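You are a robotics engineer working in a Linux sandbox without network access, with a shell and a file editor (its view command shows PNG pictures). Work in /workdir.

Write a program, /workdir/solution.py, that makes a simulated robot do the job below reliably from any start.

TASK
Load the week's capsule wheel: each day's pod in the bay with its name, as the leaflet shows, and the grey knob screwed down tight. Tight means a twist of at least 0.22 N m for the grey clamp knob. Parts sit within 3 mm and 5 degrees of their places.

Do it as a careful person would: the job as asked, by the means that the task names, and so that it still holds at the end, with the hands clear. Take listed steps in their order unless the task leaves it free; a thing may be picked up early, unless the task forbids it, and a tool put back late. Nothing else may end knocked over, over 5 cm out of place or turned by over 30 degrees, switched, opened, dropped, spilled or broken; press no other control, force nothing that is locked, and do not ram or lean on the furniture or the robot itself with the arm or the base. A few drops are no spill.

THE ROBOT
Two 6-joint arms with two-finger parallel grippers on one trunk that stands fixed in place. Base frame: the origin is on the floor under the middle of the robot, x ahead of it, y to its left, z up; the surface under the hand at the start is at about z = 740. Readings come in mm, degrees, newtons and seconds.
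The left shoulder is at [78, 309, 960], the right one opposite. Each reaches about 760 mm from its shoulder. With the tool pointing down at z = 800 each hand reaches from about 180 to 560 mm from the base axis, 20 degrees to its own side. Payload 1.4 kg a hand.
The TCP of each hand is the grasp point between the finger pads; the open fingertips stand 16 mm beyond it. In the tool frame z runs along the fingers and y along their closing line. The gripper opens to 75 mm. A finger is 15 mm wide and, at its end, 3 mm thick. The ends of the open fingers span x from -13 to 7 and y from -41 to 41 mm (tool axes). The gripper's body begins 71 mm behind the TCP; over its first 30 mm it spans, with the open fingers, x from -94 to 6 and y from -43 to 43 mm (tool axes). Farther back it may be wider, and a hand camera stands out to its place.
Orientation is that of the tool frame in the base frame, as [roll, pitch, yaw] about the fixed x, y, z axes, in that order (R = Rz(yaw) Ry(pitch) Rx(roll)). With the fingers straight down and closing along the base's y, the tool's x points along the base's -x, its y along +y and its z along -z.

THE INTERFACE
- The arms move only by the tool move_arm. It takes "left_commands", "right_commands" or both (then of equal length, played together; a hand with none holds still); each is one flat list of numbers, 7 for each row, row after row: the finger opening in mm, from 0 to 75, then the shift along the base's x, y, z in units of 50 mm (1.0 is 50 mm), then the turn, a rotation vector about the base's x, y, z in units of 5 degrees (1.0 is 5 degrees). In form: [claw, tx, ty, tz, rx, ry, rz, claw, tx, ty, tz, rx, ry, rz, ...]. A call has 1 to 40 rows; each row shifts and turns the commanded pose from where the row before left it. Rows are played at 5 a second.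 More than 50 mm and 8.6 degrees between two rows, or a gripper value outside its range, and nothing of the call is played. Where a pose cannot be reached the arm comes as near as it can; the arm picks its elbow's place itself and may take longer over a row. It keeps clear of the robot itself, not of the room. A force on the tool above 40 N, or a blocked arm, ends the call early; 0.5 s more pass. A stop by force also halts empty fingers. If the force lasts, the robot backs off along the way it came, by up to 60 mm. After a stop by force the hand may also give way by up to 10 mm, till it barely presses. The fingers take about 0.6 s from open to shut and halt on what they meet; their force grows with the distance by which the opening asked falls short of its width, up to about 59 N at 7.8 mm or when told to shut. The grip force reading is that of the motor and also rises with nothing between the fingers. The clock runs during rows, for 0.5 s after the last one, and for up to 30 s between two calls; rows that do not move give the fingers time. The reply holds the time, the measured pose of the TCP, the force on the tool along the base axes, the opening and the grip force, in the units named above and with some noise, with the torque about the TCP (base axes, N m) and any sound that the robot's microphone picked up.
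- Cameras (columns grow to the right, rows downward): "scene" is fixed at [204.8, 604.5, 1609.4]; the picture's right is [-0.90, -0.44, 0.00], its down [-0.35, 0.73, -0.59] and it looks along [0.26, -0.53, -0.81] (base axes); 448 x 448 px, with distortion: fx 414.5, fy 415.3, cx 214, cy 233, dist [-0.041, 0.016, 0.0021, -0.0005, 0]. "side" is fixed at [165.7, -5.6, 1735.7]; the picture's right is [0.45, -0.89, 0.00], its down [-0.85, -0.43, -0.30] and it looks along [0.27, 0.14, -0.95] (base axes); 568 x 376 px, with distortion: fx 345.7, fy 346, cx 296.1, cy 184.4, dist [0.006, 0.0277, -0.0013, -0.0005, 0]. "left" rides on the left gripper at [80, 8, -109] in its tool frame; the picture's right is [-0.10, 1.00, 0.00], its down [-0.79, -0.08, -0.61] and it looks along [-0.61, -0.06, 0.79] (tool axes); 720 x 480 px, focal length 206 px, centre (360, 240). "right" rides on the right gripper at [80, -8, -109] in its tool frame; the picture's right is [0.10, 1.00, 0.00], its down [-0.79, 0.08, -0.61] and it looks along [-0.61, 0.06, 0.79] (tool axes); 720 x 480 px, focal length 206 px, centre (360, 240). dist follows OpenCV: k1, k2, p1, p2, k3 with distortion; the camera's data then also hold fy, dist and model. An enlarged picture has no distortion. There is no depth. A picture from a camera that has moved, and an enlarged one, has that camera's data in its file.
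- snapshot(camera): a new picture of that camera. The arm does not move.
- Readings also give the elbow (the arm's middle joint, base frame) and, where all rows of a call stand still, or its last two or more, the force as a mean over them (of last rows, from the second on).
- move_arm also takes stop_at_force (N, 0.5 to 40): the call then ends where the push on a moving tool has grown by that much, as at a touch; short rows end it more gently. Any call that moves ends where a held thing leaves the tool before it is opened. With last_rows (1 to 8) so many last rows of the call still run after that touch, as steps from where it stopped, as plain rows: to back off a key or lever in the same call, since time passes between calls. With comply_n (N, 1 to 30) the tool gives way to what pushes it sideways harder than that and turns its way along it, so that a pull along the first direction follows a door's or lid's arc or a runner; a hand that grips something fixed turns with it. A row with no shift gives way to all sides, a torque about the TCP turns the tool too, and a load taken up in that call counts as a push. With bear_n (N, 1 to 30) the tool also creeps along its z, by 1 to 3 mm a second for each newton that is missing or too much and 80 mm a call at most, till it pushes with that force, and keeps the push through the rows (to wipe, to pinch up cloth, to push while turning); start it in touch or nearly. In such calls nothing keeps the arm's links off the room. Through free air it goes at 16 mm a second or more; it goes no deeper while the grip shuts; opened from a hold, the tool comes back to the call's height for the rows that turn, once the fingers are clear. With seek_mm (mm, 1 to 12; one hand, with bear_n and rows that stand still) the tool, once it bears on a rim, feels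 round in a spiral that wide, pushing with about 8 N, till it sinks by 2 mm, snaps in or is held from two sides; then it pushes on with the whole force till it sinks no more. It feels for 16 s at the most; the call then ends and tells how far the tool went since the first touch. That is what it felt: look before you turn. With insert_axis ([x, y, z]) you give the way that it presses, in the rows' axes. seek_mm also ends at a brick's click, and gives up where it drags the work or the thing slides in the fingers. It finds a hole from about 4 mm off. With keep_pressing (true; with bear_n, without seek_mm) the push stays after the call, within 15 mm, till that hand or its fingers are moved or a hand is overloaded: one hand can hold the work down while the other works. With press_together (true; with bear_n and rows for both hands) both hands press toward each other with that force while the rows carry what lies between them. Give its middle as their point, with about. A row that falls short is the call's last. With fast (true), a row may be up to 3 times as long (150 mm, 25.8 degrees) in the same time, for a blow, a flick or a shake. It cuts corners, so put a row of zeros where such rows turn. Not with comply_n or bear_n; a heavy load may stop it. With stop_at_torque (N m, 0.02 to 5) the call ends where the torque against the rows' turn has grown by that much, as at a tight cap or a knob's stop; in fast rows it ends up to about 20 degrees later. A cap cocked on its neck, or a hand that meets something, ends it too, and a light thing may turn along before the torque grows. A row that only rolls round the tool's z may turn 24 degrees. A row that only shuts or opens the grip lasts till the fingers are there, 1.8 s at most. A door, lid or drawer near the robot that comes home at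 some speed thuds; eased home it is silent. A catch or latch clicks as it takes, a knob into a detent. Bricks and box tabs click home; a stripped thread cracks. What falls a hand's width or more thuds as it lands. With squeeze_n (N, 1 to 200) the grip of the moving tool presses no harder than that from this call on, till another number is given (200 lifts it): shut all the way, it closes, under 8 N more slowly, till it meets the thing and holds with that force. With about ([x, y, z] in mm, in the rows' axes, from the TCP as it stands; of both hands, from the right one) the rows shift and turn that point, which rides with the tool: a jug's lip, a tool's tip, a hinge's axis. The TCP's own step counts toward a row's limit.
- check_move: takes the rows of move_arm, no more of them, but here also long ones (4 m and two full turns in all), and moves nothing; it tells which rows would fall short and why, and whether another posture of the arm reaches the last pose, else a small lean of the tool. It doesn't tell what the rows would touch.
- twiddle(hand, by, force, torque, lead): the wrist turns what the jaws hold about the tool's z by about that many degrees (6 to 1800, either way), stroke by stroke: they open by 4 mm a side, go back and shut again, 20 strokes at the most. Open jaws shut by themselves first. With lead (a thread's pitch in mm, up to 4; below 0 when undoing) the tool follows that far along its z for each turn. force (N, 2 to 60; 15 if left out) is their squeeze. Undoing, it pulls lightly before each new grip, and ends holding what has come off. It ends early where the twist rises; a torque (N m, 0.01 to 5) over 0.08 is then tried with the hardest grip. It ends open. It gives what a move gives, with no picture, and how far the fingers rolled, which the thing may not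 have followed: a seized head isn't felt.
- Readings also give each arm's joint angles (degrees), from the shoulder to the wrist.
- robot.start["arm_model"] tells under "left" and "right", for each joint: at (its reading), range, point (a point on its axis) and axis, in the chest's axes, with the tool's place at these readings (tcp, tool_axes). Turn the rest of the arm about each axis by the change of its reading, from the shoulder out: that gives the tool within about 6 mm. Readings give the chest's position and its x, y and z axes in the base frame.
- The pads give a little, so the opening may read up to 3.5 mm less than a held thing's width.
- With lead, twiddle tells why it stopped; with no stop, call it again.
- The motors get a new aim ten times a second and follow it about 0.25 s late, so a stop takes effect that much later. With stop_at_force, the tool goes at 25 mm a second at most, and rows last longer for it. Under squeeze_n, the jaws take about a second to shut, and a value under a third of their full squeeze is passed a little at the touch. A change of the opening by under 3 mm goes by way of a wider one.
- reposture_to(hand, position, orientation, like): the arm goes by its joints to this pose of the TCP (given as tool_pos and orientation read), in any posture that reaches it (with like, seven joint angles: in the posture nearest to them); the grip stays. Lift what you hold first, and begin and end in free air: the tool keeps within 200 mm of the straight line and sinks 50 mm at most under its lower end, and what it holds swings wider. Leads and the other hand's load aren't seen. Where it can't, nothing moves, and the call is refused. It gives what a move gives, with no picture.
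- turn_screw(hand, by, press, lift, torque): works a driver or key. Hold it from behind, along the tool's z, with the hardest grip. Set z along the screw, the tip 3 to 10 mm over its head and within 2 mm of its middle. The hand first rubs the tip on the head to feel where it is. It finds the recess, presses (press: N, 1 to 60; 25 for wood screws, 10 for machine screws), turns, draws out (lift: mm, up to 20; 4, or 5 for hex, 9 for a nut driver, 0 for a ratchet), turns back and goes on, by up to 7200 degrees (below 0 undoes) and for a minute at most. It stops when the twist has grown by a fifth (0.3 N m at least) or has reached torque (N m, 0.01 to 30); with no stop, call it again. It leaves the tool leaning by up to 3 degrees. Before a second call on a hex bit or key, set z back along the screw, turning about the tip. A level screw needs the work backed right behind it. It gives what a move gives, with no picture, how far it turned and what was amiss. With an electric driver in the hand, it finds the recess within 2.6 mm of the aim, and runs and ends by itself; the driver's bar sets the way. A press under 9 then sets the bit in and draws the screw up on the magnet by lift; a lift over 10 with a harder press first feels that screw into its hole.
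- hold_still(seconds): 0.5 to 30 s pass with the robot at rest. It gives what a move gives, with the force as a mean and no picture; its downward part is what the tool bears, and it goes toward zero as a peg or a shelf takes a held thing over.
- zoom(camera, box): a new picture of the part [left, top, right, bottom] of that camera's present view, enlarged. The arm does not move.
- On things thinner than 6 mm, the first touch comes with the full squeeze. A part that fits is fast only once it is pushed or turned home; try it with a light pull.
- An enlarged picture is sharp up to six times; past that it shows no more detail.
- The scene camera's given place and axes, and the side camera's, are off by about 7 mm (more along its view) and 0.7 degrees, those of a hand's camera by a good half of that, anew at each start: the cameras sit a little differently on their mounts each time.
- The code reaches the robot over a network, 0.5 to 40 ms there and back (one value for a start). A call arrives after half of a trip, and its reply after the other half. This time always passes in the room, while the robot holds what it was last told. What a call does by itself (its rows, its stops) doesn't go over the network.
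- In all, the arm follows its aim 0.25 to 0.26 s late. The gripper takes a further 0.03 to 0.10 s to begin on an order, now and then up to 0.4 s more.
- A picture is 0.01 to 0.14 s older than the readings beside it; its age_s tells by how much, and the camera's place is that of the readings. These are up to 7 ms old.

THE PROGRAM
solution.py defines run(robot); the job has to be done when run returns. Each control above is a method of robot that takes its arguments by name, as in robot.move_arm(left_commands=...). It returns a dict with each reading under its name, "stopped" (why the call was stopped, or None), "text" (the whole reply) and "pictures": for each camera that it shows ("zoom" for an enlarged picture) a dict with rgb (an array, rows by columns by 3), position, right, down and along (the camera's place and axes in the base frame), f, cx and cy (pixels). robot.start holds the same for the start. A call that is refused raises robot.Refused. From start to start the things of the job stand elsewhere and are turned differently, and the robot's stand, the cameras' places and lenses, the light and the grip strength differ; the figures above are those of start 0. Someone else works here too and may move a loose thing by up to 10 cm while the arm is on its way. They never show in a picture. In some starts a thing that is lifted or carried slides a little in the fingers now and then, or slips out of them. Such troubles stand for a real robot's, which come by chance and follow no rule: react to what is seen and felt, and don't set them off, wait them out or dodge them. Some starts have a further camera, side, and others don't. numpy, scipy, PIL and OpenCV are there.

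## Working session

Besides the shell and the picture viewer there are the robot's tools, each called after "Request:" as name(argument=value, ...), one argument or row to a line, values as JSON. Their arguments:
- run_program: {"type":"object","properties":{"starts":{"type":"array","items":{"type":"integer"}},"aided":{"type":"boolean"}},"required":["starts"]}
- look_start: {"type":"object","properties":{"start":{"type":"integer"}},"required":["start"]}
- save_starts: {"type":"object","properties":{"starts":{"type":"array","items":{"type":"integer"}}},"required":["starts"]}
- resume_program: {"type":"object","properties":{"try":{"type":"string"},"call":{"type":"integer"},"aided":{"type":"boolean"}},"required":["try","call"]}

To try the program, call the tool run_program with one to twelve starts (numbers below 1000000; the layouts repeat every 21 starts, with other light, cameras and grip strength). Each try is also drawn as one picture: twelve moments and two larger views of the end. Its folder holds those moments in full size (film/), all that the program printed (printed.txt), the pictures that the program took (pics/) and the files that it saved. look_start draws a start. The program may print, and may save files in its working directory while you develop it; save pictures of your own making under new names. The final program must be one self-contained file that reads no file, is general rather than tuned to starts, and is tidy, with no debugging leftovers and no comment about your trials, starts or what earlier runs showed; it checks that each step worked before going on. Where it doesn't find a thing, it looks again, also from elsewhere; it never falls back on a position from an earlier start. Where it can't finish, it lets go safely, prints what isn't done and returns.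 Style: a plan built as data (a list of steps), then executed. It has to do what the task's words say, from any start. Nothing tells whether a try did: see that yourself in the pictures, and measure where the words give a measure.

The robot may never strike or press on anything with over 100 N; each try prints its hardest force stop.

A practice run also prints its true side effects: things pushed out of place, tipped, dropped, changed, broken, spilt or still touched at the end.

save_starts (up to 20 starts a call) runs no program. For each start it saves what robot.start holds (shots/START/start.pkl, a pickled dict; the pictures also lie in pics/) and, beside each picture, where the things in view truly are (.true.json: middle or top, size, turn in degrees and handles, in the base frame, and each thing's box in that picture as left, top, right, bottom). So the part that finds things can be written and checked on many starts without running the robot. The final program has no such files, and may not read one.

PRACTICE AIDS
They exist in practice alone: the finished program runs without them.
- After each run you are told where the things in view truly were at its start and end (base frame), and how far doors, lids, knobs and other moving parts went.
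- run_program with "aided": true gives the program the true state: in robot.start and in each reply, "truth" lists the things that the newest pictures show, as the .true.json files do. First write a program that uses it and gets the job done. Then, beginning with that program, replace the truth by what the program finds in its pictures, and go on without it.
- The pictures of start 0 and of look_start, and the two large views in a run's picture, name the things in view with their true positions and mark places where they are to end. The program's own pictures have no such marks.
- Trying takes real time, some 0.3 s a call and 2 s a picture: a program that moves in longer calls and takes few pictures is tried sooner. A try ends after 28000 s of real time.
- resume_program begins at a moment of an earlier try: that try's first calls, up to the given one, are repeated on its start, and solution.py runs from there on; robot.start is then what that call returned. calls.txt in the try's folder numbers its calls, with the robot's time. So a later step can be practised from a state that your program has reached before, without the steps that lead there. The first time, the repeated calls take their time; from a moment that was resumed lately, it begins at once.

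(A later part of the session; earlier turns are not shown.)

Request:
run_program(
  starts=[21,27,29,31,14,15,16,17,18,20,24,34],
)

```text
start 21: the program ran to its end; ended at 901 s after 735 calls; force stops 0; side effects: none; picture: runs/027_start21/film.png
truly, at the start (base frame, mm): red monday pod middle [415.0, -161.0, 754.0], turned -62.0 degrees; orange tuesday pod middle [590.0, 406.0, 766.0], turned 178.0 degrees; yellow wednesday pod middle [518.0, -131.0, 766.0], turned 98.0 degrees; green thursday pod middle [505.0, 464.0, 754.0], turned -176.0 degrees; blue friday pod middle [685.0, -127.0, 766.0], turned -76.0 degrees; purple saturday pod middle [409.0, 274.0, 754.0], turned -16.0 degrees; pink sunday pod middle [412.0, -30.0, 758.0], turned -3.0 degrees; grey clamp knob middle [583.0, 328.0, 763.0], turned 0.0 degrees; divider middle [565.0, -500.0, 774.0], turned 0.0 degrees; pod wheel middle [550.0, 110.0, 780.0], turned -90.0 degrees; slotted block middle [565.0, -500.0, 750.0], turned 0.0 degrees
truly, at the end (base frame, mm): red monday pod middle [303.0, 453.0, 768.0], turned -141.0 degrees; orange tuesday pod middle [346.0, 463.0, 768.0], turned 168.0 degrees; yellow wednesday pod middle [382.0, 436.0, 768.0], turned 117.0 degrees; green thursday pod middle [448.0, 348.0, 766.0], turned 66.0 degrees; blue friday pod middle [349.0, 363.0, 768.0], turned 14.0 degrees; purple saturday pod middle [304.0, 372.0, 768.0], turned -38.0 degrees; pink sunday pod middle [284.0, 412.0, 768.0], turned -89.0 degrees; grey clamp knob middle [336.0, 413.0, 793.0], turned -93.0 degrees; pod wheel middle [336.0, 413.0, 768.0], turned -140.0 degrees; divider middle [565.0, -500.0, 774.0], turned 0.0 degrees; slotted block middle [565.0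, -500.0, 750.0], turned 0.0 degrees; cloth tray middle [325.0, -725.0, 762.0], turned -90.0 degrees
Setback in 'screw the knob down tight': the wheel is not where it was
Setback in 'screw the knob down tight': the wheel is not where it was
Setback in 'screw the knob down tight': the wheel is not where it was
The wheel is loaded and the knob is tight.

start 27: the program ran to its end; ended at 849 s after 674 calls; force stops 0; side effects: none; picture: runs/027_start27/film.png
truly, at the start (base frame, mm): red monday pod middle [347.0, 0.0, 754.0], turned 165.0 degrees; orange tuesday pod middle [489.0, 518.0, 754.0], turned -104.0 degrees; yellow wednesday pod middle [660.0, 201.0, 766.0], turned -92.0 degrees; green thursday pod middle [618.0, 463.0, 766.0], turned -15.0 degrees; blue friday pod middle [352.0, 129.0, 754.0], turned -83.0 degrees; purple saturday pod middle [395.0, 485.0, 763.0], turned -100.0 degrees; pink sunday pod middle [370.0, -116.0, 762.0], turned -34.0 degrees; grey clamp knob middle [623.0, 355.0, 763.0], turned 113.0 degrees; pod wheel middle [500.0, 160.0, 780.0], turned -90.0 degrees; dark work board middle [550.0, 160.0, 749.0], turned -90.0 degrees
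truly, at the end (base frame, mm): red monday pod middle [445.0, 160.0, 780.0], turned -89.0 degrees; orange tuesday pod middle [464.0, 201.0, 780.0], turned -140.0 degrees; yellow wednesday pod middle [507.0, 212.0, 780.0], turned 168.0 degrees; green thursday pod middle [543.0, 185.0, 780.0], turned 117.0 degrees; blue friday pod middle [544.0, 140.0, 780.0], turned 66.0 degrees; purple saturday pod middle [509.0, 111.0, 780.0], turned 14.0 degrees; pink sunday pod middle [465.0, 120.0, 780.0], turned -37.0 degrees; grey clamp knob middle [497.0, 161.0, 805.0], turned 88.0 degrees; cloth tray middle [275.0, -675.0, 762.0], turned -90.0 degrees; divider middle [515.0, -450.0, 774.0], turned 0.0 degrees; slotted block middle [515.0, -450.0, 750.0], turned 0.0 degrees; red tea towel middle [581.0, -629.0, 757.0], its own corners [[527.0, -618.0, 741.0], [480.0, -667.0, 745.0], [721.0, -604.0, 741.0], [694.0, -499.0, 741.0]], 28% lying open; pod wheel middle [497.0, 161.0, 780.0], turned -89.0 degrees
The wheel is loaded and the knob is tight.

start 29: the program ran to its end; ended at 866 s after 674 calls; force stops 0; side effects: none; picture: runs/027_start29/film.png
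truly, at the start (base frame, mm): red monday pod middle [471.0, -97.0, 766.0], turned -149.0 degrees; orange tuesday pod middle [408.0, 386.0, 758.0], turned 57.0 degrees; yellow wednesday pod middle [721.0, 109.0, 766.0], turned -81.0 degrees; green thursday pod middle [460.0, 255.0, 766.0], turned -154.0 degrees; blue friday pod middle [699.0, -118.0, 766.0], turned -173.0 degrees; purple saturday pod middle [397.0, 141.0, 754.0], turned 158.0 degrees; pink sunday pod middle [471.0, -193.0, 766.0], turned 26.0 degrees; grey clamp knob middle [553.0, 417.0, 763.0], turned -109.0 degrees; pod wheel middle [550.0, 110.0, 780.0], turned -90.0 degrees; dark work board middle [600.0, 110.0, 749.0], turned -90.0 degrees
truly, at the end (base frame, mm): red monday pod middle [505.0, 120.0, 780.0], turned -97.0 degrees; orange tuesday pod middle [530.0, 158.0, 780.0], turned -148.0 degrees; yellow wednesday pod middle [573.0, 163.0, 780.0], turned 160.0 degrees; green thursday pod middle [605.0, 130.0, 780.0], turned 109.0 degrees; blue friday pod middle [600.0, 85.0, 780.0], turned 57.0 degrees; purple saturday pod middle [561.0, 61.0, 780.0], turned 6.0 degrees; pink sunday pod middle [520.0, 78.0, 780.0], turned -46.0 degrees; grey clamp knob middle [557.0, 114.0, 805.0], turned -162.0 degrees; divider middle [565.0, -500.0, 774.0], turned 0.0 degrees; cloth tray middle [325.0, -725.0, 762.0], turned -90.0 degrees; slotted block middle [565.0, -500.0, 750.0], turned 0.0 degrees; green t-shirt middle [371.0, 850.0, 770.0], its own corners (two of the hem, then the upper outer ends) [[271.0, 866.0, 746.0], [415.0, 932.0, 753.0], [413.0, 904.0, 745.0], [291.0, 808.0, 745.0]], the middle of its top edge [406.0, 831.0, 754.0], 22% lying open
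Setback in 'put the Tuesday pod in its bay': the Tuesday pod is not where it was
The wheel is loaded and the knob is tight.

start 31: the program ran to its end; ended at 783 s after 577 calls; force stops 0; side effects: none; picture: runs/027_start31/film.png
truly, at the start (base frame, mm): red monday pod middle [475.0, 11.0, 766.0], turned 104.0 degrees; orange tuesday pod middle [499.0, 362.0, 766.0], turned -128.0 degrees; yellow wednesday pod middle [559.0, -135.0, 754.0], turned 7.0 degrees; green thursday pod middle [640.0, 477.0, 766.0], turned 107.0 degrees; blue friday pod middle [381.0, -127.0, 759.0], turned 106.0 degrees; purple saturday pod middle [348.0, 399.0, 754.0], turned 164.0 degrees; pink sunday pod middle [371.0, -6.0, 762.0], turned -166.0 degrees; grey clamp knob middle [618.0, 374.0, 763.0], turned 171.0 degrees; pod wheel middle [500.0, 210.0, 780.0], turned -90.0 degrees; divider middle [515.0, -400.0, 774.0], turned 0.0 degrees; slotted block middle [515.0, -400.0, 750.0], turned 0.0 degrees; dark work board middle [550.0, 210.0, 749.0], turned -90.0 degrees
truly, at the end (base frame, mm): red monday pod middle [447.0, 210.0, 780.0], turned -91.0 degrees; orange tuesday pod middle [468.0, 251.0, 780.0], turned -142.0 degrees; yellow wednesday pod middle [512.0, 261.0, 780.0], turned 167.0 degrees; green thursday pod middle [547.0, 233.0, 780.0], turned 115.0 degrees; blue friday pod middle [546.0, 187.0, 780.0], turned 64.0 degrees; purple saturday pod middle [511.0, 160.0, 780.0], turned 12.0 degrees; pink sunday pod middle [467.0, 170.0, 780.0], turned -39.0 degrees; grey clamp knob middle [499.0, 210.0, 805.0], turned 153.0 degrees; cloth tray middle [275.0, -625.0, 762.0], turned -90.0 degrees; divider middle [515.0, -400.0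, 774.0], turned 0.0 degrees; slotted block middle [515.0, -400.0, 750.0], turned 0.0 degrees; pod wheel middle [499.0, 210.0, 780.0], turned -91.0 degrees; red tea towel middle [581.0, -579.0, 757.0], its own corners [[527.0, -568.0, 741.0], [480.0, -617.0, 745.0], [721.0, -555.0, 741.0], [694.0, -449.0, 741.0]], 28% lying open; dark work board middle [550.0, 210.0, 749.0], turned -90.0 degrees
The wheel is loaded and the knob is tight.

start 14: the program ran to its end; ended at 785 s after 618 calls; force stops 1, the hardest at 40 N; side effects: none; picture: runs/027_start14/film.png
truly, at the start (base frame, mm): red monday pod middle [466.0, -348.0, 754.0], turned -37.0 degrees; orange tuesday pod middle [358.0, 234.0, 754.0], turned -140.0 degrees; yellow wednesday pod middle [367.0, -247.0, 760.0], turned -46.0 degrees; green thursday pod middle [459.0, 199.0, 766.0], turned -29.0 degrees; blue friday pod middle [642.0, -124.0, 766.0], turned 3.0 degrees; purple saturday pod middle [524.0, 369.0, 754.0], turned -85.0 degrees; pink sunday pod middle [351.0, -59.0, 754.0], turned -4.0 degrees; grey clamp knob middle [570.0, 250.0, 763.0], turned 0.0 degrees; green t-shirt middle [321.0, 750.0, 770.0], its own corners (two of the hem, then the upper outer ends) [[221.0, 766.0, 746.0], [365.0, 832.0, 753.0], [363.0, 804.0, 745.0], [241.0, 708.0, 745.0]], the middle of its top edge [356.0, 731.0, 754.0], 22% lying open; pod wheel middle [500.0, 10.0, 780.0], turned -90.0 degrees; dark work board middle [550.0, 10.0, 749.0], turned -90.0 degrees
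truly, at the end (base frame, mm): red monday pod middle [446.0, 12.0, 780.0], turned -91.0 degrees; orange tuesday pod middle [466.0, 53.0, 780.0], turned -142.0 degrees; yellow wednesday pod middle [510.0, 63.0, 780.0], turned 166.0 degrees; green thursday pod middle [545.0, 34.0, 780.0], turned 115.0 degrees; blue friday pod middle [544.0, -11.0, 780.0], turned 63.0 degrees; purple saturday pod middle [509.0, -39.0, 780.0], turned 12.0 degrees; pink sunday pod middle [465.0, -28.0, 780.0], turned -39.0 degrees; grey clamp knob middle [498.0, 12.0, 805.0], turned 54.0 degrees; divider middle [515.0, -600.0, 774.0], turned 0.0 degrees; slotted block middle [515.0, -600.0, 750.0], turned 0.0 degrees; green t-shirt middle [321.0, 750.0, 770.0], its own corners (two of the hem, then the upper outer ends) [[221.0, 766.0, 746.0], [365.0, 832.0, 753.0], [363.0, 804.0, 745.0], [241.0, 708.0, 745.0]], the middle of its top edge [356.0, 731.0, 754.0], 22% lying open
Setback in 'put the Tuesday pod in its bay': the Tuesday pod has slipped
Setback in 'put the Friday pod in its bay': stopped in row 6 (right hand): the force on the tool passed its limit at 40 N (the readings are from after the stop); the commanded pose is now the measured one
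The wheel is loaded and the knob is tight.

start 15: the program ran to its end; ended at 840 s after 632 calls; force stops 0; side effects: none; picture: runs/027_start15/film.png
truly, at the start (base frame, mm): red monday pod middle [399.0, -60.0, 766.0], turned 26.0 degrees; orange tuesday pod middle [363.0, 410.0, 759.0], turned 138.0 degrees; yellow wednesday pod middle [489.0, -246.0, 754.0], turned 92.0 degrees; green thursday pod middle [357.0, 264.0, 754.0], turned -11.0 degrees; blue friday pod middle [661.0, 23.0, 766.0], turned 137.0 degrees; purple saturday pod middle [663.0, 245.0, 766.0], turned 169.0 degrees; pink sunday pod middle [567.0, -150.0, 766.0], turned 130.0 degrees; grey clamp knob middle [532.0, 323.0, 763.0], turned 123.0 degrees; divider middle [515.0, -500.0, 774.0], turned 0.0 degrees; slotted block middle [515.0, -500.0, 750.0], turned 0.0 degrees
truly, at the end (base frame, mm): red monday pod middle [447.0, 114.0, 780.0], turned -91.0 degrees; orange tuesday pod middle [467.0, 154.0, 780.0], turned -142.0 degrees; yellow wednesday pod middle [510.0, 164.0, 780.0], turned 166.0 degrees; green thursday pod middle [545.0, 135.0, 780.0], turned 115.0 degrees; blue friday pod middle [545.0, 89.0, 780.0], turned 64.0 degrees; purple saturday pod middle [509.0, 61.0, 780.0], turned 12.0 degrees; pink sunday pod middle [465.0, 73.0, 780.0], turned -39.0 degrees; grey clamp knob middle [499.0, 112.0, 805.0], turned 2.0 degrees; divider middle [515.0, -500.0, 774.0], turned 0.0 degrees; slotted block middle [515.0, -500.0, 750.0], turned 0.0 degrees; cloth tray middle [275.0, -725.0, 762.0], turned -90.0 degrees
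The wheel is loaded and the knob is tight.

start 16: the program ran to its end; ended at 840 s after 641 calls; force stops 0; side effects: none; picture: runs/027_start16/film.png
truly, at the start (base frame, mm): red monday pod middle [365.0, -75.0, 754.0], turned -28.0 degrees; orange tuesday pod middle [510.0, 464.0, 754.0], turned -50.0 degrees; yellow wednesday pod middle [639.0, -116.0, 766.0], turned 54.0 degrees; green thursday pod middle [357.0, 402.0, 754.0], turned 118.0 degrees; blue friday pod middle [359.0, -161.0, 754.0], turned -74.0 degrees; purple saturday pod middle [348.0, 181.0, 754.0], turned 141.0 degrees; pink sunday pod middle [506.0, -240.0, 758.0], turned -127.0 degrees; grey clamp knob middle [644.0, 274.0, 763.0], turned 21.0 degrees; divider middle [515.0, -500.0, 774.0], turned 0.0 degrees; slotted block middle [515.0, -500.0, 750.0], turned 0.0 degrees; pod wheel middle [500.0, 110.0, 780.0], turned -90.0 degrees
truly, at the end (base frame, mm): red monday pod middle [446.0, 115.0, 780.0], turned -91.0 degrees; orange tuesday pod middle [466.0, 155.0, 780.0], turned -142.0 degrees; yellow wednesday pod middle [510.0, 165.0, 780.0], turned 166.0 degrees; green thursday pod middle [544.0, 135.0, 780.0], turned 115.0 degrees; blue friday pod middle [543.0, 90.0, 780.0], turned 63.0 degrees; purple saturday pod middle [508.0, 63.0, 780.0], turned 12.0 degrees; pink sunday pod middle [464.0, 74.0, 780.0], turned -39.0 degrees; grey clamp knob middle [498.0, 114.0, 805.0], turned -6.0 degrees; divider middle [515.0, -500.0, 774.0], turned 0.0 degrees; slotted block middle [515.0, -500.0, 750.0], turned 0.0 degrees; cloth tray middle [275.0, -725.0, 762.0], turned -90.0 degrees
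Setback in 'put the Wednesday pod in its bay': the Wednesday pod is not where it was
The wheel is loaded and the knob is tight.

start 17: the program ran to its end; ended at 852 s after 652 calls; force stops 0; side effects: none; picture: runs/027_start17/film.png
truly, at the start (base frame, mm): red monday pod middle [543.0, -26.0, 766.0], turned 159.0 degrees; orange tuesday pod middle [493.0, 446.0, 766.0], turned -71.0 degrees; yellow wednesday pod middle [403.0, -146.0, 754.0], turned -179.0 degrees; green thursday pod middle [397.0, 125.0, 754.0], turned 164.0 degrees; blue friday pod middle [660.0, -141.0, 766.0], turned -40.0 degrees; purple saturday pod middle [489.0, 330.0, 766.0], turned 135.0 degrees; pink sunday pod middle [418.0, -50.0, 754.0], turned -27.0 degrees; grey clamp knob middle [673.0, 371.0, 763.0], turned -36.0 degrees; divider middle [565.0, -450.0, 774.0], turned 0.0 degrees
truly, at the end (base frame, mm): red monday pod middle [499.0, 162.0, 780.0], turned -92.0 degrees; orange tuesday pod middle [520.0, 202.0, 780.0], turned -143.0 degrees; yellow wednesday pod middle [564.0, 211.0, 780.0], turned 166.0 degrees; green thursday pod middle [597.0, 182.0, 780.0], turned 114.0 degrees; blue friday pod middle [596.0, 136.0, 780.0], turned 63.0 degrees; purple saturday pod middle [560.0, 110.0, 780.0], turned 11.0 degrees; pink sunday pod middle [517.0, 121.0, 780.0], turned -40.0 degrees; grey clamp knob middle [550.0, 161.0, 805.0], turned -60.0 degrees; cloth tray middle [325.0, -675.0, 762.0], turned -90.0 degrees; divider middle [565.0, -450.0, 774.0], turned 0.0 degrees; slotted block middle [565.0, -450.0, 750.0], turned 0.0 degrees
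Setback in 'put the Monday pod in its bay': the Monday pod is not where it was
The wheel is loaded and the knob is tight.

start 18: the program ran to its end; ended at 764 s after 589 calls; force stops 0; side effects: none; picture: runs/027_start18/film.png
truly, at the start (base frame, mm): red monday pod middle [486.0, -277.0, 754.0], turned 7.0 degrees; orange tuesday pod middle [477.0, 232.0, 766.0], turned -170.0 degrees; yellow wednesday pod middle [643.0, -157.0, 766.0], turned 169.0 degrees; green thursday pod middle [380.0, 227.0, 763.0], turned -123.0 degrees; blue friday pod middle [371.0, -141.0, 760.0], turned 123.0 degrees; purple saturday pod middle [563.0, 279.0, 766.0], turned 42.0 degrees; pink sunday pod middle [362.0, 13.0, 754.0], turned -99.0 degrees; grey clamp knob middle [657.0, 164.0, 763.0], turned -84.0 degrees; pod wheel middle [500.0, 60.0, 780.0], turned -90.0 degrees; dark work board middle [550.0, 60.0, 749.0], turned -90.0 degrees; divider middle [515.0, -550.0, 774.0], turned 0.0 degrees
truly, at the end (base frame, mm): red monday pod middle [445.0, 64.0, 780.0], turned -91.0 degrees; orange tuesday pod middle [465.0, 104.0, 780.0], turned -143.0 degrees; yellow wednesday pod middle [510.0, 114.0, 780.0], turned 166.0 degrees; green thursday pod middle [543.0, 85.0, 780.0], turned 114.0 degrees; blue friday pod middle [542.0, 39.0, 780.0], turned 63.0 degrees; purple saturday pod middle [507.0, 12.0, 780.0], turned 11.0 degrees; pink sunday pod middle [463.0, 23.0, 780.0], turned -40.0 degrees; grey clamp knob middle [496.0, 63.0, 805.0], turned -102.0 degrees; divider middle [515.0, -550.0, 774.0], turned 0.0 degrees; slotted block middle [515.0, -550.0, 750.0], turned 0.0 degrees; cloth tray middle [275.0, -775.0, 762.0], turned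 -90.0 degrees; green t-shirt middle [321.0, 800.0, 770.0], its own corners (two of the hem, then the upper outer ends) [[221.0, 816.0, 746.0], [365.0, 882.0, 753.0], [363.0, 854.0, 745.0], [241.0, 758.0, 745.0]], the middle of its top edge [356.0, 781.0, 754.0], 22% lying open
The wheel is loaded and the knob is tight.

start 20: the program ran to its end; ended at 924 s after 679 calls; force stops 0; side effects: none; picture: runs/027_start20/film.png
truly, at the start (base frame, mm): red monday pod middle [431.0, -231.0, 754.0], turned 172.0 degrees; orange tuesday pod middle [357.0, 274.0, 758.0], turned 56.0 degrees; yellow wednesday pod middle [519.0, -203.0, 766.0], turned 53.0 degrees; green thursday pod middle [361.0, 411.0, 754.0], turned -35.0 degrees; blue friday pod middle [519.0, -97.0, 766.0], turned 87.0 degrees; purple saturday pod middle [618.0, 383.0, 766.0], turned 120.0 degrees; pink sunday pod middle [368.0, -79.0, 760.0], turned 119.0 degrees; grey clamp knob middle [662.0, 73.0, 763.0], turned 12.0 degrees; pod wheel middle [500.0, 110.0, 780.0], turned -90.0 degrees; dark work board middle [550.0, 110.0, 749.0], turned -90.0 degrees; divider middle [515.0, -500.0, 774.0], turned 0.0 degrees; slotted block middle [515.0, -500.0, 750.0], turned 0.0 degrees
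truly, at the end (base frame, mm): red monday pod middle [449.0, 111.0, 780.0], turned -90.0 degrees; orange tuesday pod middle [468.0, 152.0, 780.0], turned -141.0 degrees; yellow wednesday pod middle [512.0, 161.0, 780.0], turned 167.0 degrees; green thursday pod middle [547.0, 133.0, 780.0], turned 116.0 degrees; blue friday pod middle [547.0, 88.0, 780.0], turned 64.0 degrees; purple saturday pod middle [511.0, 60.0, 780.0], turned 13.0 degrees; pink sunday pod middle [468.0, 70.0, 780.0], turned -39.0 degrees; grey clamp knob middle [500.0, 110.0, 805.0], turned 91.0 degrees; divider middle [515.0, -500.0, 774.0], turned 0.0 degrees; slotted block middle [515.0, -500.0, 750.0], turned 0.0 degrees; cloth tray middle [275.0, -725.0, 762.0], turned -90.0 degrees; red tea towel middle [581.0, -679.0, 757.0], its own corners [[527.0, -668.0, 741.0], [480.0, -717.0, 745.0], [721.0, -654.0, 741.0], [694.0, -549.0, 741.0]], 28% lying open
The wheel is loaded and the knob is tight.

start 24: the program ran to its end; ended at 960 s after 748 calls; force stops 0; side effects: none; picture: runs/027_start24/film.png
truly, at the start (base frame, mm): red monday pod middle [482.0, 210.0, 766.0], turned -158.0 degrees; orange tuesday pod middle [645.0, 387.0, 763.0], turned -117.0 degrees; yellow wednesday pod middle [410.0, -167.0, 754.0], turned -92.0 degrees; green thursday pod middle [396.0, 294.0, 754.0], turned 110.0 degrees; blue friday pod middle [481.0, -134.0, 766.0], turned -43.0 degrees; purple saturday pod middle [509.0, 358.0, 766.0], turned -106.0 degrees; pink sunday pod middle [706.0, -133.0, 766.0], turned -79.0 degrees; grey clamp knob middle [607.0, 284.0, 763.0], turned -176.0 degrees; pod wheel middle [550.0, 60.0, 780.0], turned -90.0 degrees; green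 t-shirt middle [371.0, 800.0, 770.0], its own corners (two of the hem, then the upper outer ends) [[271.0, 816.0, 746.0], [415.0, 882.0, 753.0], [413.0, 854.0, 745.0], [291.0, 758.0, 745.0]], the middle of its top edge [406.0, 781.0, 754.0], 22% lying open
truly, at the end (base frame, mm): red monday pod middle [552.0, 91.0, 780.0], turned -112.0 degrees; orange tuesday pod middle [586.0, 121.0, 780.0], turned -164.0 degrees; yellow wednesday pod middle [631.0, 113.0, 780.0], turned 145.0 degrees; green thursday pod middle [651.0, 74.0, 780.0], turned 93.0 degrees; blue friday pod middle [634.0, 32.0, 780.0], turned 42.0 degrees; purple saturday pod middle [591.0, 20.0, 780.0], turned -9.0 degrees; pink sunday pod middle [555.0, 46.0, 780.0], turned -61.0 degrees; grey clamp knob middle [600.0, 71.0, 805.0], turned 105.0 degrees; divider middle [565.0, -550.0, 774.0], turned 0.0 degrees; green t-shirt middle [371.0, 800.0, 770.0], its own corners (two of the hem, then the upper outer ends) [[271.0, 816.0, 746.0], [415.0, 882.0, 753.0], [413.0, 854.0, 745.0], [291.0, 758.0, 745.0]], the middle of its top edge [406.0, 781.0, 754.0], 22% lying open; slotted block middle [565.0, -550.0, 750.0], turned 0.0 degrees
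Setback in 'screw the knob down tight': the wheel is not where it was
Setback in 'screw the knob down tight': the wheel is not where it was
The wheel is loaded and the knob is tight.

start 34: the program ran to its end; ended at 808 s after 619 calls; force stops 0; side effects: none; picture: runs/027_start34/film.png
truly, at the start (base frame, mm): red monday pod middle [352.0, -67.0, 754.0], turned -26.0 degrees; orange tuesday pod middle [615.0, 278.0, 766.0], turned -84.0 degrees; yellow wednesday pod middle [581.0, -234.0, 754.0], turned 169.0 degrees; green thursday pod middle [406.0, 284.0, 766.0], turned -123.0 degrees; blue friday pod middle [664.0, 88.0, 766.0], turned -42.0 degrees; purple saturday pod middle [450.0, 442.0, 762.0], turned 125.0 degrees; pink sunday pod middle [394.0, -160.0, 766.0], turned -91.0 degrees; grey clamp knob middle [637.0, 391.0, 763.0], turned 169.0 degrees; pod wheel middle [500.0, 110.0, 780.0], turned -90.0 degrees
truly, at the end (base frame, mm): red monday pod middle [447.0, 111.0, 780.0], turned -89.0 degrees; orange tuesday pod middle [465.0, 151.0, 780.0], turned -141.0 degrees; yellow wednesday pod middle [509.0, 162.0, 780.0], turned 168.0 degrees; green thursday pod middle [545.0, 134.0, 780.0], turned 116.0 degrees; blue friday pod middle [545.0, 88.0, 780.0], turned 65.0 degrees; purple saturday pod middle [510.0, 60.0, 780.0], turned 13.0 degrees; pink sunday pod middle [466.0, 69.0, 780.0], turned -38.0 degrees; grey clamp knob middle [498.0, 111.0, 805.0], turned 154.0 degrees; divider middle [515.0, -500.0, 774.0], turned 0.0 degrees; slotted block middle [515.0, -500.0, 750.0], turned 0.0 degrees; cloth tray middle [275.0, -725.0, 762.0], turned -90.0 degrees
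The wheel is loaded and the knob is tight.
```

```bash
cd /workdir; for r in 027_start21 027_start24; do echo == $r; sed -n '/> mount/,$p' runs/$r/log.txt | grep -E "learn|knob_h|best_sw|careful|stroke|SETB|STOP|SOUND|find_w|> |approach" | grep -vE "stroke -?[0-9]+>-?[0-9]+ h1[0-9]" | cut -c1-150 | head -120; done
```

```text
== 027_start21
[411 456s] > mount
[411 456s] > survey cla
[412 459s]    travel right [-239.3 -207.4  288. ] h-178.3 t153.0 -> None 
[413 461s]    travel left [-221.9  166.5  288. ] h-179.0 t153.0 -> None 
[414 461s]    learn left fit0.99/192 [-1.2  0.  -0.7  0.1  0.1 -0.1]
[414 461s]    check_bays left  [Mon,Tue,Wed,Thu,Fri,Sat,Sun] -> [Mon,Tue,Thu,Fri,Sat] 
[415 461s]    learn right fit0.98/167 [-0.4 -0.  -0.2  0.   0.1  0.1]
[415 461s]    check_bays right  [Mon,Tue,Wed,Thu,Fri,Sat,Sun] -> [Mon,Tue,Wed,Thu,Fri,Sun] 
[418 461s]    measure left cla -> [ 34.2 217.9  -0.7] h-0.0 t0.3 fit0.87/146 [ 0.9  0.1 -0.5  0.1 -0.1  0. ] 
[418 461s]    search [left,right] [cla] -> None 
[418 461s]    next_transfer True -> <left cla w30 slant20 room28 FINAL> 
[418 461s] > pick <left cla w30 slant20 room28 FINAL>
[419 465s]    travel right [-258.9 -549.3  268. ] h-178.3 t160.0 -> None 
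[420 468s]    travel left [ 28.5 215.   64.3] h-150.0 t159.7 -> None 
[421 468s]    measure left cla -> [ 33.8 219.6  -0.8] h0.0 t0.0 fit0.86/145 [ 0.4  1.8 -0.8 -0.1  0.2 -0. ] 
[423 472s]    approach miss [-0.7  0.2 -0.4  0.1  0.  -0. ]
[424 472s]    measure left cla -> [ 33.6 219.7  -0.4] h0.0 t0.1 fit0.85/114 [-0.2  0.1  0.4  0.1  0.   0. ] 
[427 474s]    next_transfer True -> <left cla w30 slant20 room29 FINAL> 
[427 474s] > fit_in [ 0.  0. 49.] h-30.0 t0.0 7.00
[428 478s]    travel left [ -6.    0.  108.4] h-180.0 t160.0 -> None 
[429 478s]    learn left fit0.95/141 [ 0.1 -0.8 -0.3 -0.   0.  -0.1]
[432 481s]    approach miss [-1.   1.3 -0.3  0.1  0.4  0.1]
[433 481s]    learn left fit0.99/127 [ 0.3  0.6 -0.  -0.1  0.1  0. ]
[435 486s]    approach miss [-0.8  1.9 -0.9  0.1  0.2  0.2]
[436 486s]    learn left fit1.00/128 [ 0.2  0.6  0.  -0.   0.1  0. ]
[438 487s]    learn left fit0.99/121 [-0.1 -0.4 -0.1 -0.   0.1 -0.1]
[440 488s]    learn left fit1.00/122 [ 0.1  0.1 -0.1 -0.2  0.1  0.1]
[441 491s]    stroke -30>-90 h42.3 M [11.  0.  4.] F [-2.9 -0.4  2.2] w29.5 
[441 491s] > release 9.00
[443 494s] > tighten
[444 498s]    travel left [-221.9  166.5  288. ] h-179.0 t153.0 -> None 
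[445 501s]    travel right [-239.3 -207.4  288. ] h-178.3 t153.0 -> None 
[446 501s]    learn left fit0.92/176 [-0.2  2.5 -1.   0.2  0.1  0.3]
[447 501s]    learn right fit0.97/153 [-0.2  0.  -0.4 -0.   0.1  0.1]
[447 501s]    best_swing -> [left,[-7.   0.  23.8] h180.0 t145.0,50.00,-90.00] 
[448 504s]    travel right [-258.9 -549.3  268. ] h-178.3 t160.0 -> None 
[449 508s]    travel left [ -4.5  -5.4 102.7] h-130.0 t145.0 -> None 
[450 508s]    learn left fit0.92/122 [ 0.6 -1.6  0.6  0.1 -0.1 -0. ]
[451 508s]    measure left cla -> [-0.1  0.1 49.2] h-89.8 t0.2 fit0.95/144 [-0.1  0.1  0.3 -0.2 -0.  -0. ] 
[451 508s]    knob_height left -> 49.18 
[453 511s]    approach miss [-0.4  1.8 -0.6  0.1  0.1 -0.2]
[455 517s]    stroke 50>-90 h33.6 M [  8. -11.   7.] F [-4.9  0.5  3.8] w30.8 
[458 524s]    stroke -89>50 h50.2 M [-1.  0.  0.] F [-5.3  4.3 -0.2] w53.6 
[459 524s]    learn left fit0.99/109 [-0.1  0.4 -0.6  0.2 -0.  -0. ]
[460 524s]    measure left cla -> [ 0.1  0.2 48.5] h-89.8 t0.1 fit0.94/132 [ 0.1  0.2 -0.7 -0.1 -0.   0. ] 
[460 524s]    knob_height left -> 48.50 
[462 532s]    stroke 50>-90 h32.9 M [13. 30.  0.] F [-2.2  0.8  3.8] w30.5 
[465 539s]    stroke -89>50 h49.5 M [ 0. -9. -3.] F [-6.   5.8 -3.1] w53.5 
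[466 539s]    learn left fit0.98/120 [ 0.1 -0.9  0.4  0.1 -0.1  0. ]
[467 539s]    measure left cla -> [-0.   0.2 48.2] h-89.8 t0.2 fit0.95/133 [-0.   0.2 -0.3 -0.2 -0.   0. ] 
[467 539s]    knob_height left -> 48.19 
[469 545s]    stroke 50>-90 h32.6 M [ -6. -11.   5.] F [-4.7  2.6  4.2] w29.9 
[472 552s]    stroke -89>50 h49.2 M [-1.  5. -3.] F [ 0.4  0.1 -0.2] w54.3 
[473 552s]    learn left fit0.96/108 [-0.3  0.5  0.3  0.1 -0.1 -0.2]
[474 552s]    measure left cla -> [ 0.   0.2 47.7] h-89.8 t0.1 fit0.94/131 [ 0.   0.2 -0.5 -0.1  0.   0. ] 
[474 552s]    knob_height left -> 47.65 
[476 559s]    stroke 50>-90 h32.1 M [13. 25.  4.] F [-1.7  1.4  4.2] w29.6 
[479 566s]    stroke -88>50 h48.7 M [-5. -2. -9.] F [-13.4   8.1  -1.1] w54.4 
[480 566s]    learn left fit0.96/107 [ 0.1  0.2 -0.6  0.1  0.   0. ]
[481 566s]    measure left cla -> [ 0.1  0.2 47. ] h-89.8 t0.2 fit0.95/133 [ 0.1  0.2 -0.6 -0.2  0.   0. ] 
[481 566s]    knob_height left -> 47.02 
[483 572s]    stroke 50>-90 h31.4 M [10. -2. -5.] F [-15.5   3.1   3. ] w28.6 
[486 580s]    stroke -89>50 h48.0 M [ 0.  2. -3.] F [-4.5  2.8  0.9] w54.2 
[487 580s]    learn left fit0.99/110 [ 0.2 -0.2  0.3  0.1 -0.1 -0.1]
[488 580s]    measure left cla -> [ 0.   0.2 46.7] h-89.8 t0.1 fit0.96/134 [ 0.   0.2 -0.3 -0.1  0.1  0. ] 
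[488 580s]    knob_height left -> 46.70 
[490 586s]    stroke 50>-90 h31.1 M [11. -1.  4.] F [-4.8  1.3  3. ] w28.6 
[493 594s]    stroke -89>50 h47.7 M [ 4.  3. -3.] F [-3.   2.5  0.3] w53.9 
[494 594s]    learn left fit0.95/106 [ 0.3  0.4  0.   0.  -0.1 -0.4]
[495 594s]    measure left cla -> [ 0.   0.2 46.1] h-89.8 t0.2 fit0.95/133 [ 0.   0.2 -0.6 -0.2  0.  -0. ] 
[495 594s]    knob_height left -> 46.10 
[497 597s]    approach miss [-1.1 -0.1  0.5  0.2  0.   0. ]
[499 608s]    stroke 50>-90 h30.5 M [ 7. 31.  8.] F [-2.9  1.1  3.8] w29.0 
[502 615s]    stroke -89>50 h47.1 M [ 7. 13. -5.] F [11.  -7.1  0.5] w53.7 
[503 615s] SETBACK in knob_height the wheel is not where it was
[503 615s] > recover
[503 615s] > tighten
[504 620s]    travel left [-204.4  306.9  278. ] h-179.0 t160.0 -> None 
[505 622s]    travel right [-215.1 -346.7  278. ] h-178.3 t160.0 -> None 
[510 622s]    find_wheel left -> None 
[515 622s]    find_wheel right -> None 
[515 622s]    best_swing -> [left,[-7.   0.  23.8] h180.0 t145.0,50.00,-90.00] 
[516 629s]    travel right [-258.9 -549.3  268. ] h-178.3 t160.0 -> None 
[517 632s] SOUND heard: thud, thud
[517 632s]    travel left [-4.5 -5.4 99.9] h-130.0 t145.0 -> None 
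[518 632s] SETBACK in knob_height the wheel is not where it was
[518 632s] > recover
[518 632s] > tighten
[519 636s]    travel left [-161.4  137.6  248. ] h-179.0 t160.0 -> None 
[520 639s]    travel right [-180.3 -175.6  248. ] h-178.3 t160.0 -> None 
[525 639s]    find_wheel left -> None 
[530 639s]    find_wheel right -> None 
[530 639s]    best_swing -> [left,[-7.   0.  23.8] h180.0 t145.0,50.00,-90.00] 
[531 647s]    travel right [-258.9 -549.3  268. ] h-178.3 t160.0 -> None 
[532 650s]    travel left [-4.5 -5.4 99.9] h-130.0 t145.0 -> None 
[533 650s] SETBACK in knob_height the wheel is not where it was
[533 650s] > recover
[533 650s] > tighten
[534 654s]    travel left [-273.   225.7  258. ] h-179.0 t168.0 -> None 
[535 657s]    travel right [-287.5 -268.9  258. ] h-178.3 t168.0 -> None 
[538 657s]    learn left fit0.91/149 [ -0.   -0.  -12.2   0.    0.2  -0. ]
[538 657s]    find_wheel left -> [-219.6  304.1   -0. ] h-51.6 t0.0 
[543 657s]    find_wheel right -> None 
[543 657s]    best_swing -> [left,[-3.  0. 27.] h180.0 t180.0,150.00,0.00] 
[544 664s]    travel right [-258.9 -549.3  268. ] h-178.3 t160.0 -> None 
[545 668s]    travel left [  2.6  -1.5 103.1] h-30.0 t180.0 -> None 
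[546 668s]    learn left fit0.85/119 [-3.6 -5.9 -8.   0.5  0.2  0.1]
[547 668s]    measure left cla -> [-0.5  0.4 43. ] h-89.8 t0.6 fit0.96/155 [-0.5  0.4 -3.1 -0.4 -0.4 -0. ] 
[547 668s]    knob_height left -> 43.00 
[549 671s]    approach miss [-0.2  0.3  1.2  0.1  0.2  0.1]
[551 678s] STOPPED stopped in row 17 (left hand): the torque grew by the amount asked; the commanded pose is now the measured one
[551 678s]    stroke 150>0 h27.4 M [ 4. 21. -7.] F [-0.9  0.3 -2.1] w30.3 stopped in row 17 (left hand): the torque grew by the amount asked; the comm
[554 684s]    stroke 52>150 h44.0 M [ 1. 15. -7.] F [ 5.4  2.7 -1.2] w54.4 
[555 684s]    learn left fit0.94/117 [ 1.1 -0.5 -3.3 -0.5 -0.5  0.6]
[556 684s]    measure left cla -> [-0.7  0.2 43.8] h-89.8 t0.7 fit0.92/135 [-0.7  0.2  0.8 -0.2 -0.7 -0. ] 
[556 684s]    knob_height left -> 43.83 
[587 714s]    careful_stroke left [-2.3  0.6 27.8] h179.8 t179.8 150.00 -> 0.00 
[590 722s]    stroke 0>150 h44.8 M [-3.  8. -3.] F [1.6 1.3 0.1] w53.6 
[591 722s]    learn left fit0.96/116 [-0.  -1.  -1.7 -0.5 -0.5 -0.1]
[592 722s]    measure left cla -> [-0.6  0.1 44. ] h-89.8 t0.6 fit0.93/136 [-0.6  0.1  0.2 -0.  -0.6 -0. ] 
== 027_start24
[391 446s] > mount
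[391 446s] > survey cla
[392 449s]    travel right [-238.9 -197.5  288. ] h179.4 t153.0 -> None 
[393 451s]    travel left [-222.8  178.1  288. ] h-177.9 t153.0 -> None 
[394 451s]    learn left fit0.99/170 [-0.3 -0.1 -0.5  0.1  0.1 -0.2]
[394 451s]    check_bays left  [Mon,Tue,Wed,Thu,Fri,Sat,Sun] -> [Mon,Tue,Thu,Sat,Sun] 
[395 451s]    learn right fit1.00/170 [-0.8 -0.1 -0.5 -0.1  0.1  0. ]
[395 451s]    check_bays right  [Mon,Tue,Wed,Thu,Fri,Sat,Sun] -> [Mon,Tue,Wed,Thu,Fri,Sun] 
[398 451s]    measure left cla -> [ 58.5 223.8  -1. ] h-0.0 t0.3 fit0.90/147 [ 0.9  0.1 -0.9  0.  -0.   0. ] 
[398 451s]    search [left,right] [cla] -> None 
[398 451s]    next_transfer True -> <left cla w30 slant25 room29 FINAL> 
[398 451s] > pick <left cla w30 slant25 room29 FINAL>
[399 455s]    travel right [-272.1 -497.5  268. ] h179.4 t160.0 -> None 
[400 458s]    travel left [ 52.3 220.6  63.3] h-150.0 t154.7 -> None 
[401 458s]    measure left cla -> [ 57.9 226.   -0.3] h0.0 t0.1 fit0.84/134 [ 0.2  2.3  0.  -0.   0.3  0. ] 
[403 461s]    approach miss [-1.2  0.6 -0.1  0.   0.   0.1]
[404 461s]    measure left cla -> [ 57.4 225.8  -0.3] h0.0 t0.1 fit0.90/120 [-0.4 -0.2  0.  -0.1  0.2  0. ] 
[407 464s]    next_transfer True -> <left cla w30 slant25 room30 FINAL> 
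[407 464s] > fit_in [ 0.  0. 49.] h-30.0 t0.0 7.00
[408 468s]    travel left [ -6.5   0.1 109.5] h-180.0 t154.9 -> None 
[409 468s]    learn left fit0.91/109 [ 0.2 -0.4 -0.3 -0.1  0.1 -0.2]
[412 472s]    approach miss [-1.8  0.8 -1.4  0.   0.2 -0.1]
[413 472s]    learn left fit1.00/98 [ 0.5  1.5 -0.1 -0.3  0.1 -0.3]
[415 476s]    approach miss [-1.1  0.5 -1.2  0.2  0.5  0.2]
[416 476s]    learn left fit0.99/100 [-0.  -0.2 -0.  -0.1 -0.  -0.1]
[418 478s]    learn left fit0.99/102 [-0.3  0.3  0.5 -0.1 -0.2 -0.1]
[420 479s]    learn left fit0.99/102 [-0.   0.1 -0.2 -0.1 -0.1 -0.1]
[421 482s]    stroke -30>-90 h42.2 M [ 15. -13.   7.] F [-12.6   4.5   1.1] w29.1 
[421 482s] > release 9.00
[423 484s] > tighten
[424 488s]    travel left [-222.8  178.1  288. ] h-177.9 t153.0 -> None 
[425 491s]    travel right [-238.9 -197.5  288. ] h179.4 t153.0 -> None 
[426 491s]    learn left fit0.99/175 [-0.   2.5 -0.9  0.2  0.1  0.1]
[427 491s]    learn right fit0.99/160 [-0.9  0.8 -0.2 -0.   0.1  0. ]
[427 491s]    best_swing -> [left,[-7.4  0.  23.2] h180.0 t140.0,40.00,-90.00] 
[428 494s]    travel right [-272.1 -497.5  268. ] h179.4 t160.0 -> None 
[429 497s]    travel left [ -5.7  -4.8 101.5] h-140.0 t140.0 -> None 
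[430 497s]    learn left fit1.00/67 [ 0.4 -0.4  0.4 -0.2  0.2  0. ]
[431 497s]    measure left cla -> [-0.1 -0.1 48.9] h-89.7 t0.2 fit0.99/149 [-0.1 -0.1  0.6 -0.1  0.1  0. ] 
[431 497s]    knob_height left -> 48.90 
[433 500s]    approach miss [-0.6  1.2 -0.9  0.1  0.1 -0. ]
[435 508s]    stroke 40>-90 h33.3 M [15. -2.  3.] F [-4.6  1.3  3.8] w30.2 
[438 515s]    stroke -90>40 h49.9 M [-3.  4. -3.] F [0.3 1.  0.8] w54.3 
[439 515s]    learn left fit1.00/80 [-0.1 -0.3  0.1  0.2 -0.  -0.2]
[440 515s]    measure left cla -> [ 0.   0.2 48.6] h-89.7 t0.2 fit0.94/132 [ 0.   0.2 -0.3 -0.2  0.   0. ] 
[440 515s]    knob_height left -> 48.62 
[442 523s]    stroke 40>-90 h33.0 M [ 3.  3. -1.] F [-4.2  1.   4.3] w29.7 
[445 530s]    stroke -89>40 h49.6 M [ 3.  1. -3.] F [-1.   0.6  0.3] w53.6 
[446 530s]    learn left fit1.00/80 [ 0.2  0.3  0.1  0.2  0.  -0. ]
[447 530s]    measure left cla -> [ 0.1  0.2 48.1] h-89.7 t0.2 fit0.95/133 [ 0.1  0.2 -0.5 -0.1  0.1  0. ] 
[447 530s]    knob_height left -> 48.12 
[449 538s]    stroke 40>-90 h32.5 M [-15.  -1.   3.] F [-4.6  1.9  3.9] w29.0 
[452 546s]    stroke -89>40 h49.1 M [16.  7.  0.] F [10.2 -8.5 -0.6] w53.5 
[453 546s]    learn left fit0.90/43 [ 4.7  3.4  0.9  0.6 -0.9 -0. ]
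[454 546s]    measure left cla -> [ 0.2  0.6 47.8] h-89.7 t0.2 fit0.96/132 [ 0.2  0.6 -0.3 -0.2  0.1  0. ] 
[454 546s]    knob_height left -> 47.79 
[456 549s]    approach miss [-0.5  0.3  1.7 -0.1 -0.1 -0.2]
[458 556s]    stroke 40>-90 h32.2 M [-5.  3.  6.] F [-4.4  2.2  3.2] w28.6 
[461 564s]    stroke -89>40 h48.8 M [-2.  5. -2.] F [2.3 0.  0.5] w53.6 
[462 564s]    learn left fit0.92/45 [ 3.3  1.8  0.5  0.8 -1.  -0. ]
[463 564s]    measure left cla -> [ 0.5  0.3 47.4] h-89.7 t0.1 fit0.93/129 [ 0.5  0.3 -0.4 -0.1  0.1  0. ] 
[463 564s]    knob_height left -> 47.39 
[465 567s]    approach miss [-2.   0.2 -0.5  0.1  0.1 -0. ]
[467 570s] STOPPED stopped in row 3 (left hand): the torque grew by the amount asked; the commanded pose is now the measured one
[467 570s]    stroke 40>-90 h31.8 M [  1. -27.  -3.] F [-11.9   8.6  -2.7] w29.1 stopped in row 3 (left hand): the torque grew by the amount asked; th
[470 573s]    stroke 37>40 h48.4 M [ 2.  0. -6.] F [-0.1  0.3 -0.1] w53.9 
[471 573s] SETBACK in knob_height the wheel is not where it was
[471 573s] > recover
[472 575s] > tighten
[473 578s]    travel left [-207.9  318.7  278. ] h-177.9 t160.0 -> None 
[474 581s]    travel right [-220.4 -337.7  278. ] h179.4 t160.0 -> None 
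[475 581s]    learn left fit0.96/167 [  1.    3.3  -0.2   0.1   0.1 -13.3]
[476 581s]    learn right fit1.00/98 [ 6.8  6.2 -1.2 -0.3 -0.1 -0. ]
[476 581s]    best_swing -> [left,[-7.4  0.  23.2] h180.0 t140.0,45.00,-80.00] 
[477 583s]    travel right [-272.1 -497.5  268. ] h179.4 t160.0 -> None 
[478 587s]    travel left [ -5.3  -5.3 100.6] h-135.0 t140.0 -> None 
[479 587s]    learn left fit1.00/36 [ 2.3  2.5  0.7  0.3 -0.4 -3.3]
[480 587s]    measure left cla -> [ 0.4  0.2 47.5] h-89.7 t0.3 fit0.98/148 [ 0.4  0.2  0.1 -0.2  0.2  0. ] 
[480 587s]    knob_height left -> 47.50 
[482 590s]    approach miss [ 2.5 -1.2  0.8 -0.3 -0.4 -0.1]
[484 598s]    stroke 45>-80 h31.9 M [ -4. -35.   8.] F [-6.1  2.1  3.2] w29.8 
[487 604s]    stroke -81>45 h48.5 M [  2. -16.  -1.] F [-12.   10.6  -0.4] w53.8 
[488 604s]    learn left fit0.95/99 [-0.3 -1.4 -0.9  0.   0.3  1.4]
[489 604s]    measure left cla -> [ 0.3  0.1 46.7] h-89.7 t0.2 fit0.95/138 [ 0.3  0.1 -0.8 -0.2  0.1 -0. ] 
[489 604s]    knob_height left -> 46.71 
[491 608s]    approach miss [ 1.5  0.3  0.9 -0.5 -0.4  0.1]
[493 615s]    stroke 45>-80 h31.1 M [ 14. -37.  10.] F [-6.4  2.1  2.6] w30.7 
[496 622s]    stroke -81>45 h47.7 M [-10.  -2.  -3.] F [-11.7   8.9  -0.9] w53.8 
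[497 622s]    learn left fit0.80/84 [ 3.9 -4.  -0.4  0.1  0.1  2.8]
[498 622s]    measure left cla -> [-0.2  0.5 46.8] h-89.7 t0.2 fit0.96/135 [-0.2  0.5  0.1 -0.2  0.   0. ] 
[498 622s]    knob_height left -> 46.81 
[500 626s]    approach miss [ 4.9 -2.   6.8 -0.7 -0.8  0.1]
[502 634s]    stroke 45>-80 h31.2 M [  0. -21.   2.] F [-4.3  3.   4.1] w30.6 
[505 641s]    stroke -80>45 h47.8 M [-1.  5. -2.] F [ 3.6 -2.7  0.7] w54.4 
[506 641s]    learn left fit0.87/41 [ 7.6  5.7  1.5  2.5 -2.3 -0.1]
[507 641s]    measure left cla -> [ 0.7  1.3 46.7] h-89.7 t0.2 fit0.94/135 [ 0.7  1.3 -0.1 -0.2 -0.1 -0. ] 
[507 641s]    knob_height left -> 46.68 
[509 645s]    approach miss [ 3.1 -2.1  1.3 -0.4 -0.5 -0.1]
[511 655s]    stroke 45>-80 h31.1 M [ 32. -25.  -3.] F [-4.4  2.2  3.8] w29.1 
[514 661s]    stroke -81>45 h47.7 M [-2.  4. -6.] F [ 5.8 -3.6  0.9] w54.4 
[515 661s]    learn left fit0.93/63 [ 1.8  0.9 -1.7  0.2  0.3 -5.9]
[516 661s]    measure left cla -> [ 1.7 -0.3 46.9] h-89.7 t0.4 fit0.99/145 [ 1.7 -0.3  0.2 -0.4 -0.   0. ] 
[516 661s]    knob_height left -> 46.88 
[518 665s]    approach miss [ 3.1 -1.   1.6 -0.5 -0.3 -0.1]
[520 672s]    stroke 45>-80 h31.3 M [  0. -39.   7.] F [-3.   2.   5.6] w30.3 
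[521 673s] STOPPED SHORT (out of reach)
[523 679s]    stroke -81>45 h47.9 M [-2. -3. -1.] F [ 1.1 -0.3  2.4] w54.1 
[524 679s]    learn left fit0.92/85 [ 1.4 -1.3  0.8 -0.1 -0.  -0.2]
[525 679s]    measure left cla -> [ 0.2  0.3 45.2] h-89.7 t0.3 fit0.96/133 [ 0.2  0.3 -1.7 -0.2  0.1 -0. ] 
[525 679s]    knob_height left -> 45.23 
[527 683s]    approach miss [ 3.6 -1.8 -2.9  0.9 -0.6  0.1]
[529 686s] STOPPED stopped in row 3 (left hand): the torque grew by the amount asked; the commanded pose is now the measured one
[529 686s]    stroke 45>-80 h29.6 M [-14. -29.  -7.] F [-4.9  4.6 -0.5] w28.9 stopped in row 3 (left hand): the torque grew by the amount asked; the c
[532 689s]    stroke 45>45 h46.2 M [12.  2.  4.] F [ 2.9 -2.6  0.7] w54.0 
[533 689s]    learn left fit0.92/73 [-1.   4.6  0.4 -0.2  0.  -1.3]
[534 689s]    measure left cla -> [ 0.1  0.4 45.3] h-89.7 t0.3 fit0.94/127 [ 0.1  0.4  0.1 -0.3 -0.  -0. ] 
[534 689s]    knob_height left -> 45.34 
[536 693s]    approach miss [ 1.4 -2.5 -0.4 -0.6 -0.2 -0.8]
[562 717s]    careful_stroke left [-8.4  0.5 20.9] h179.3 t140.2 45.00 -> 0.00 
[563 718s] STOPPED SHORT (out of reach)
```

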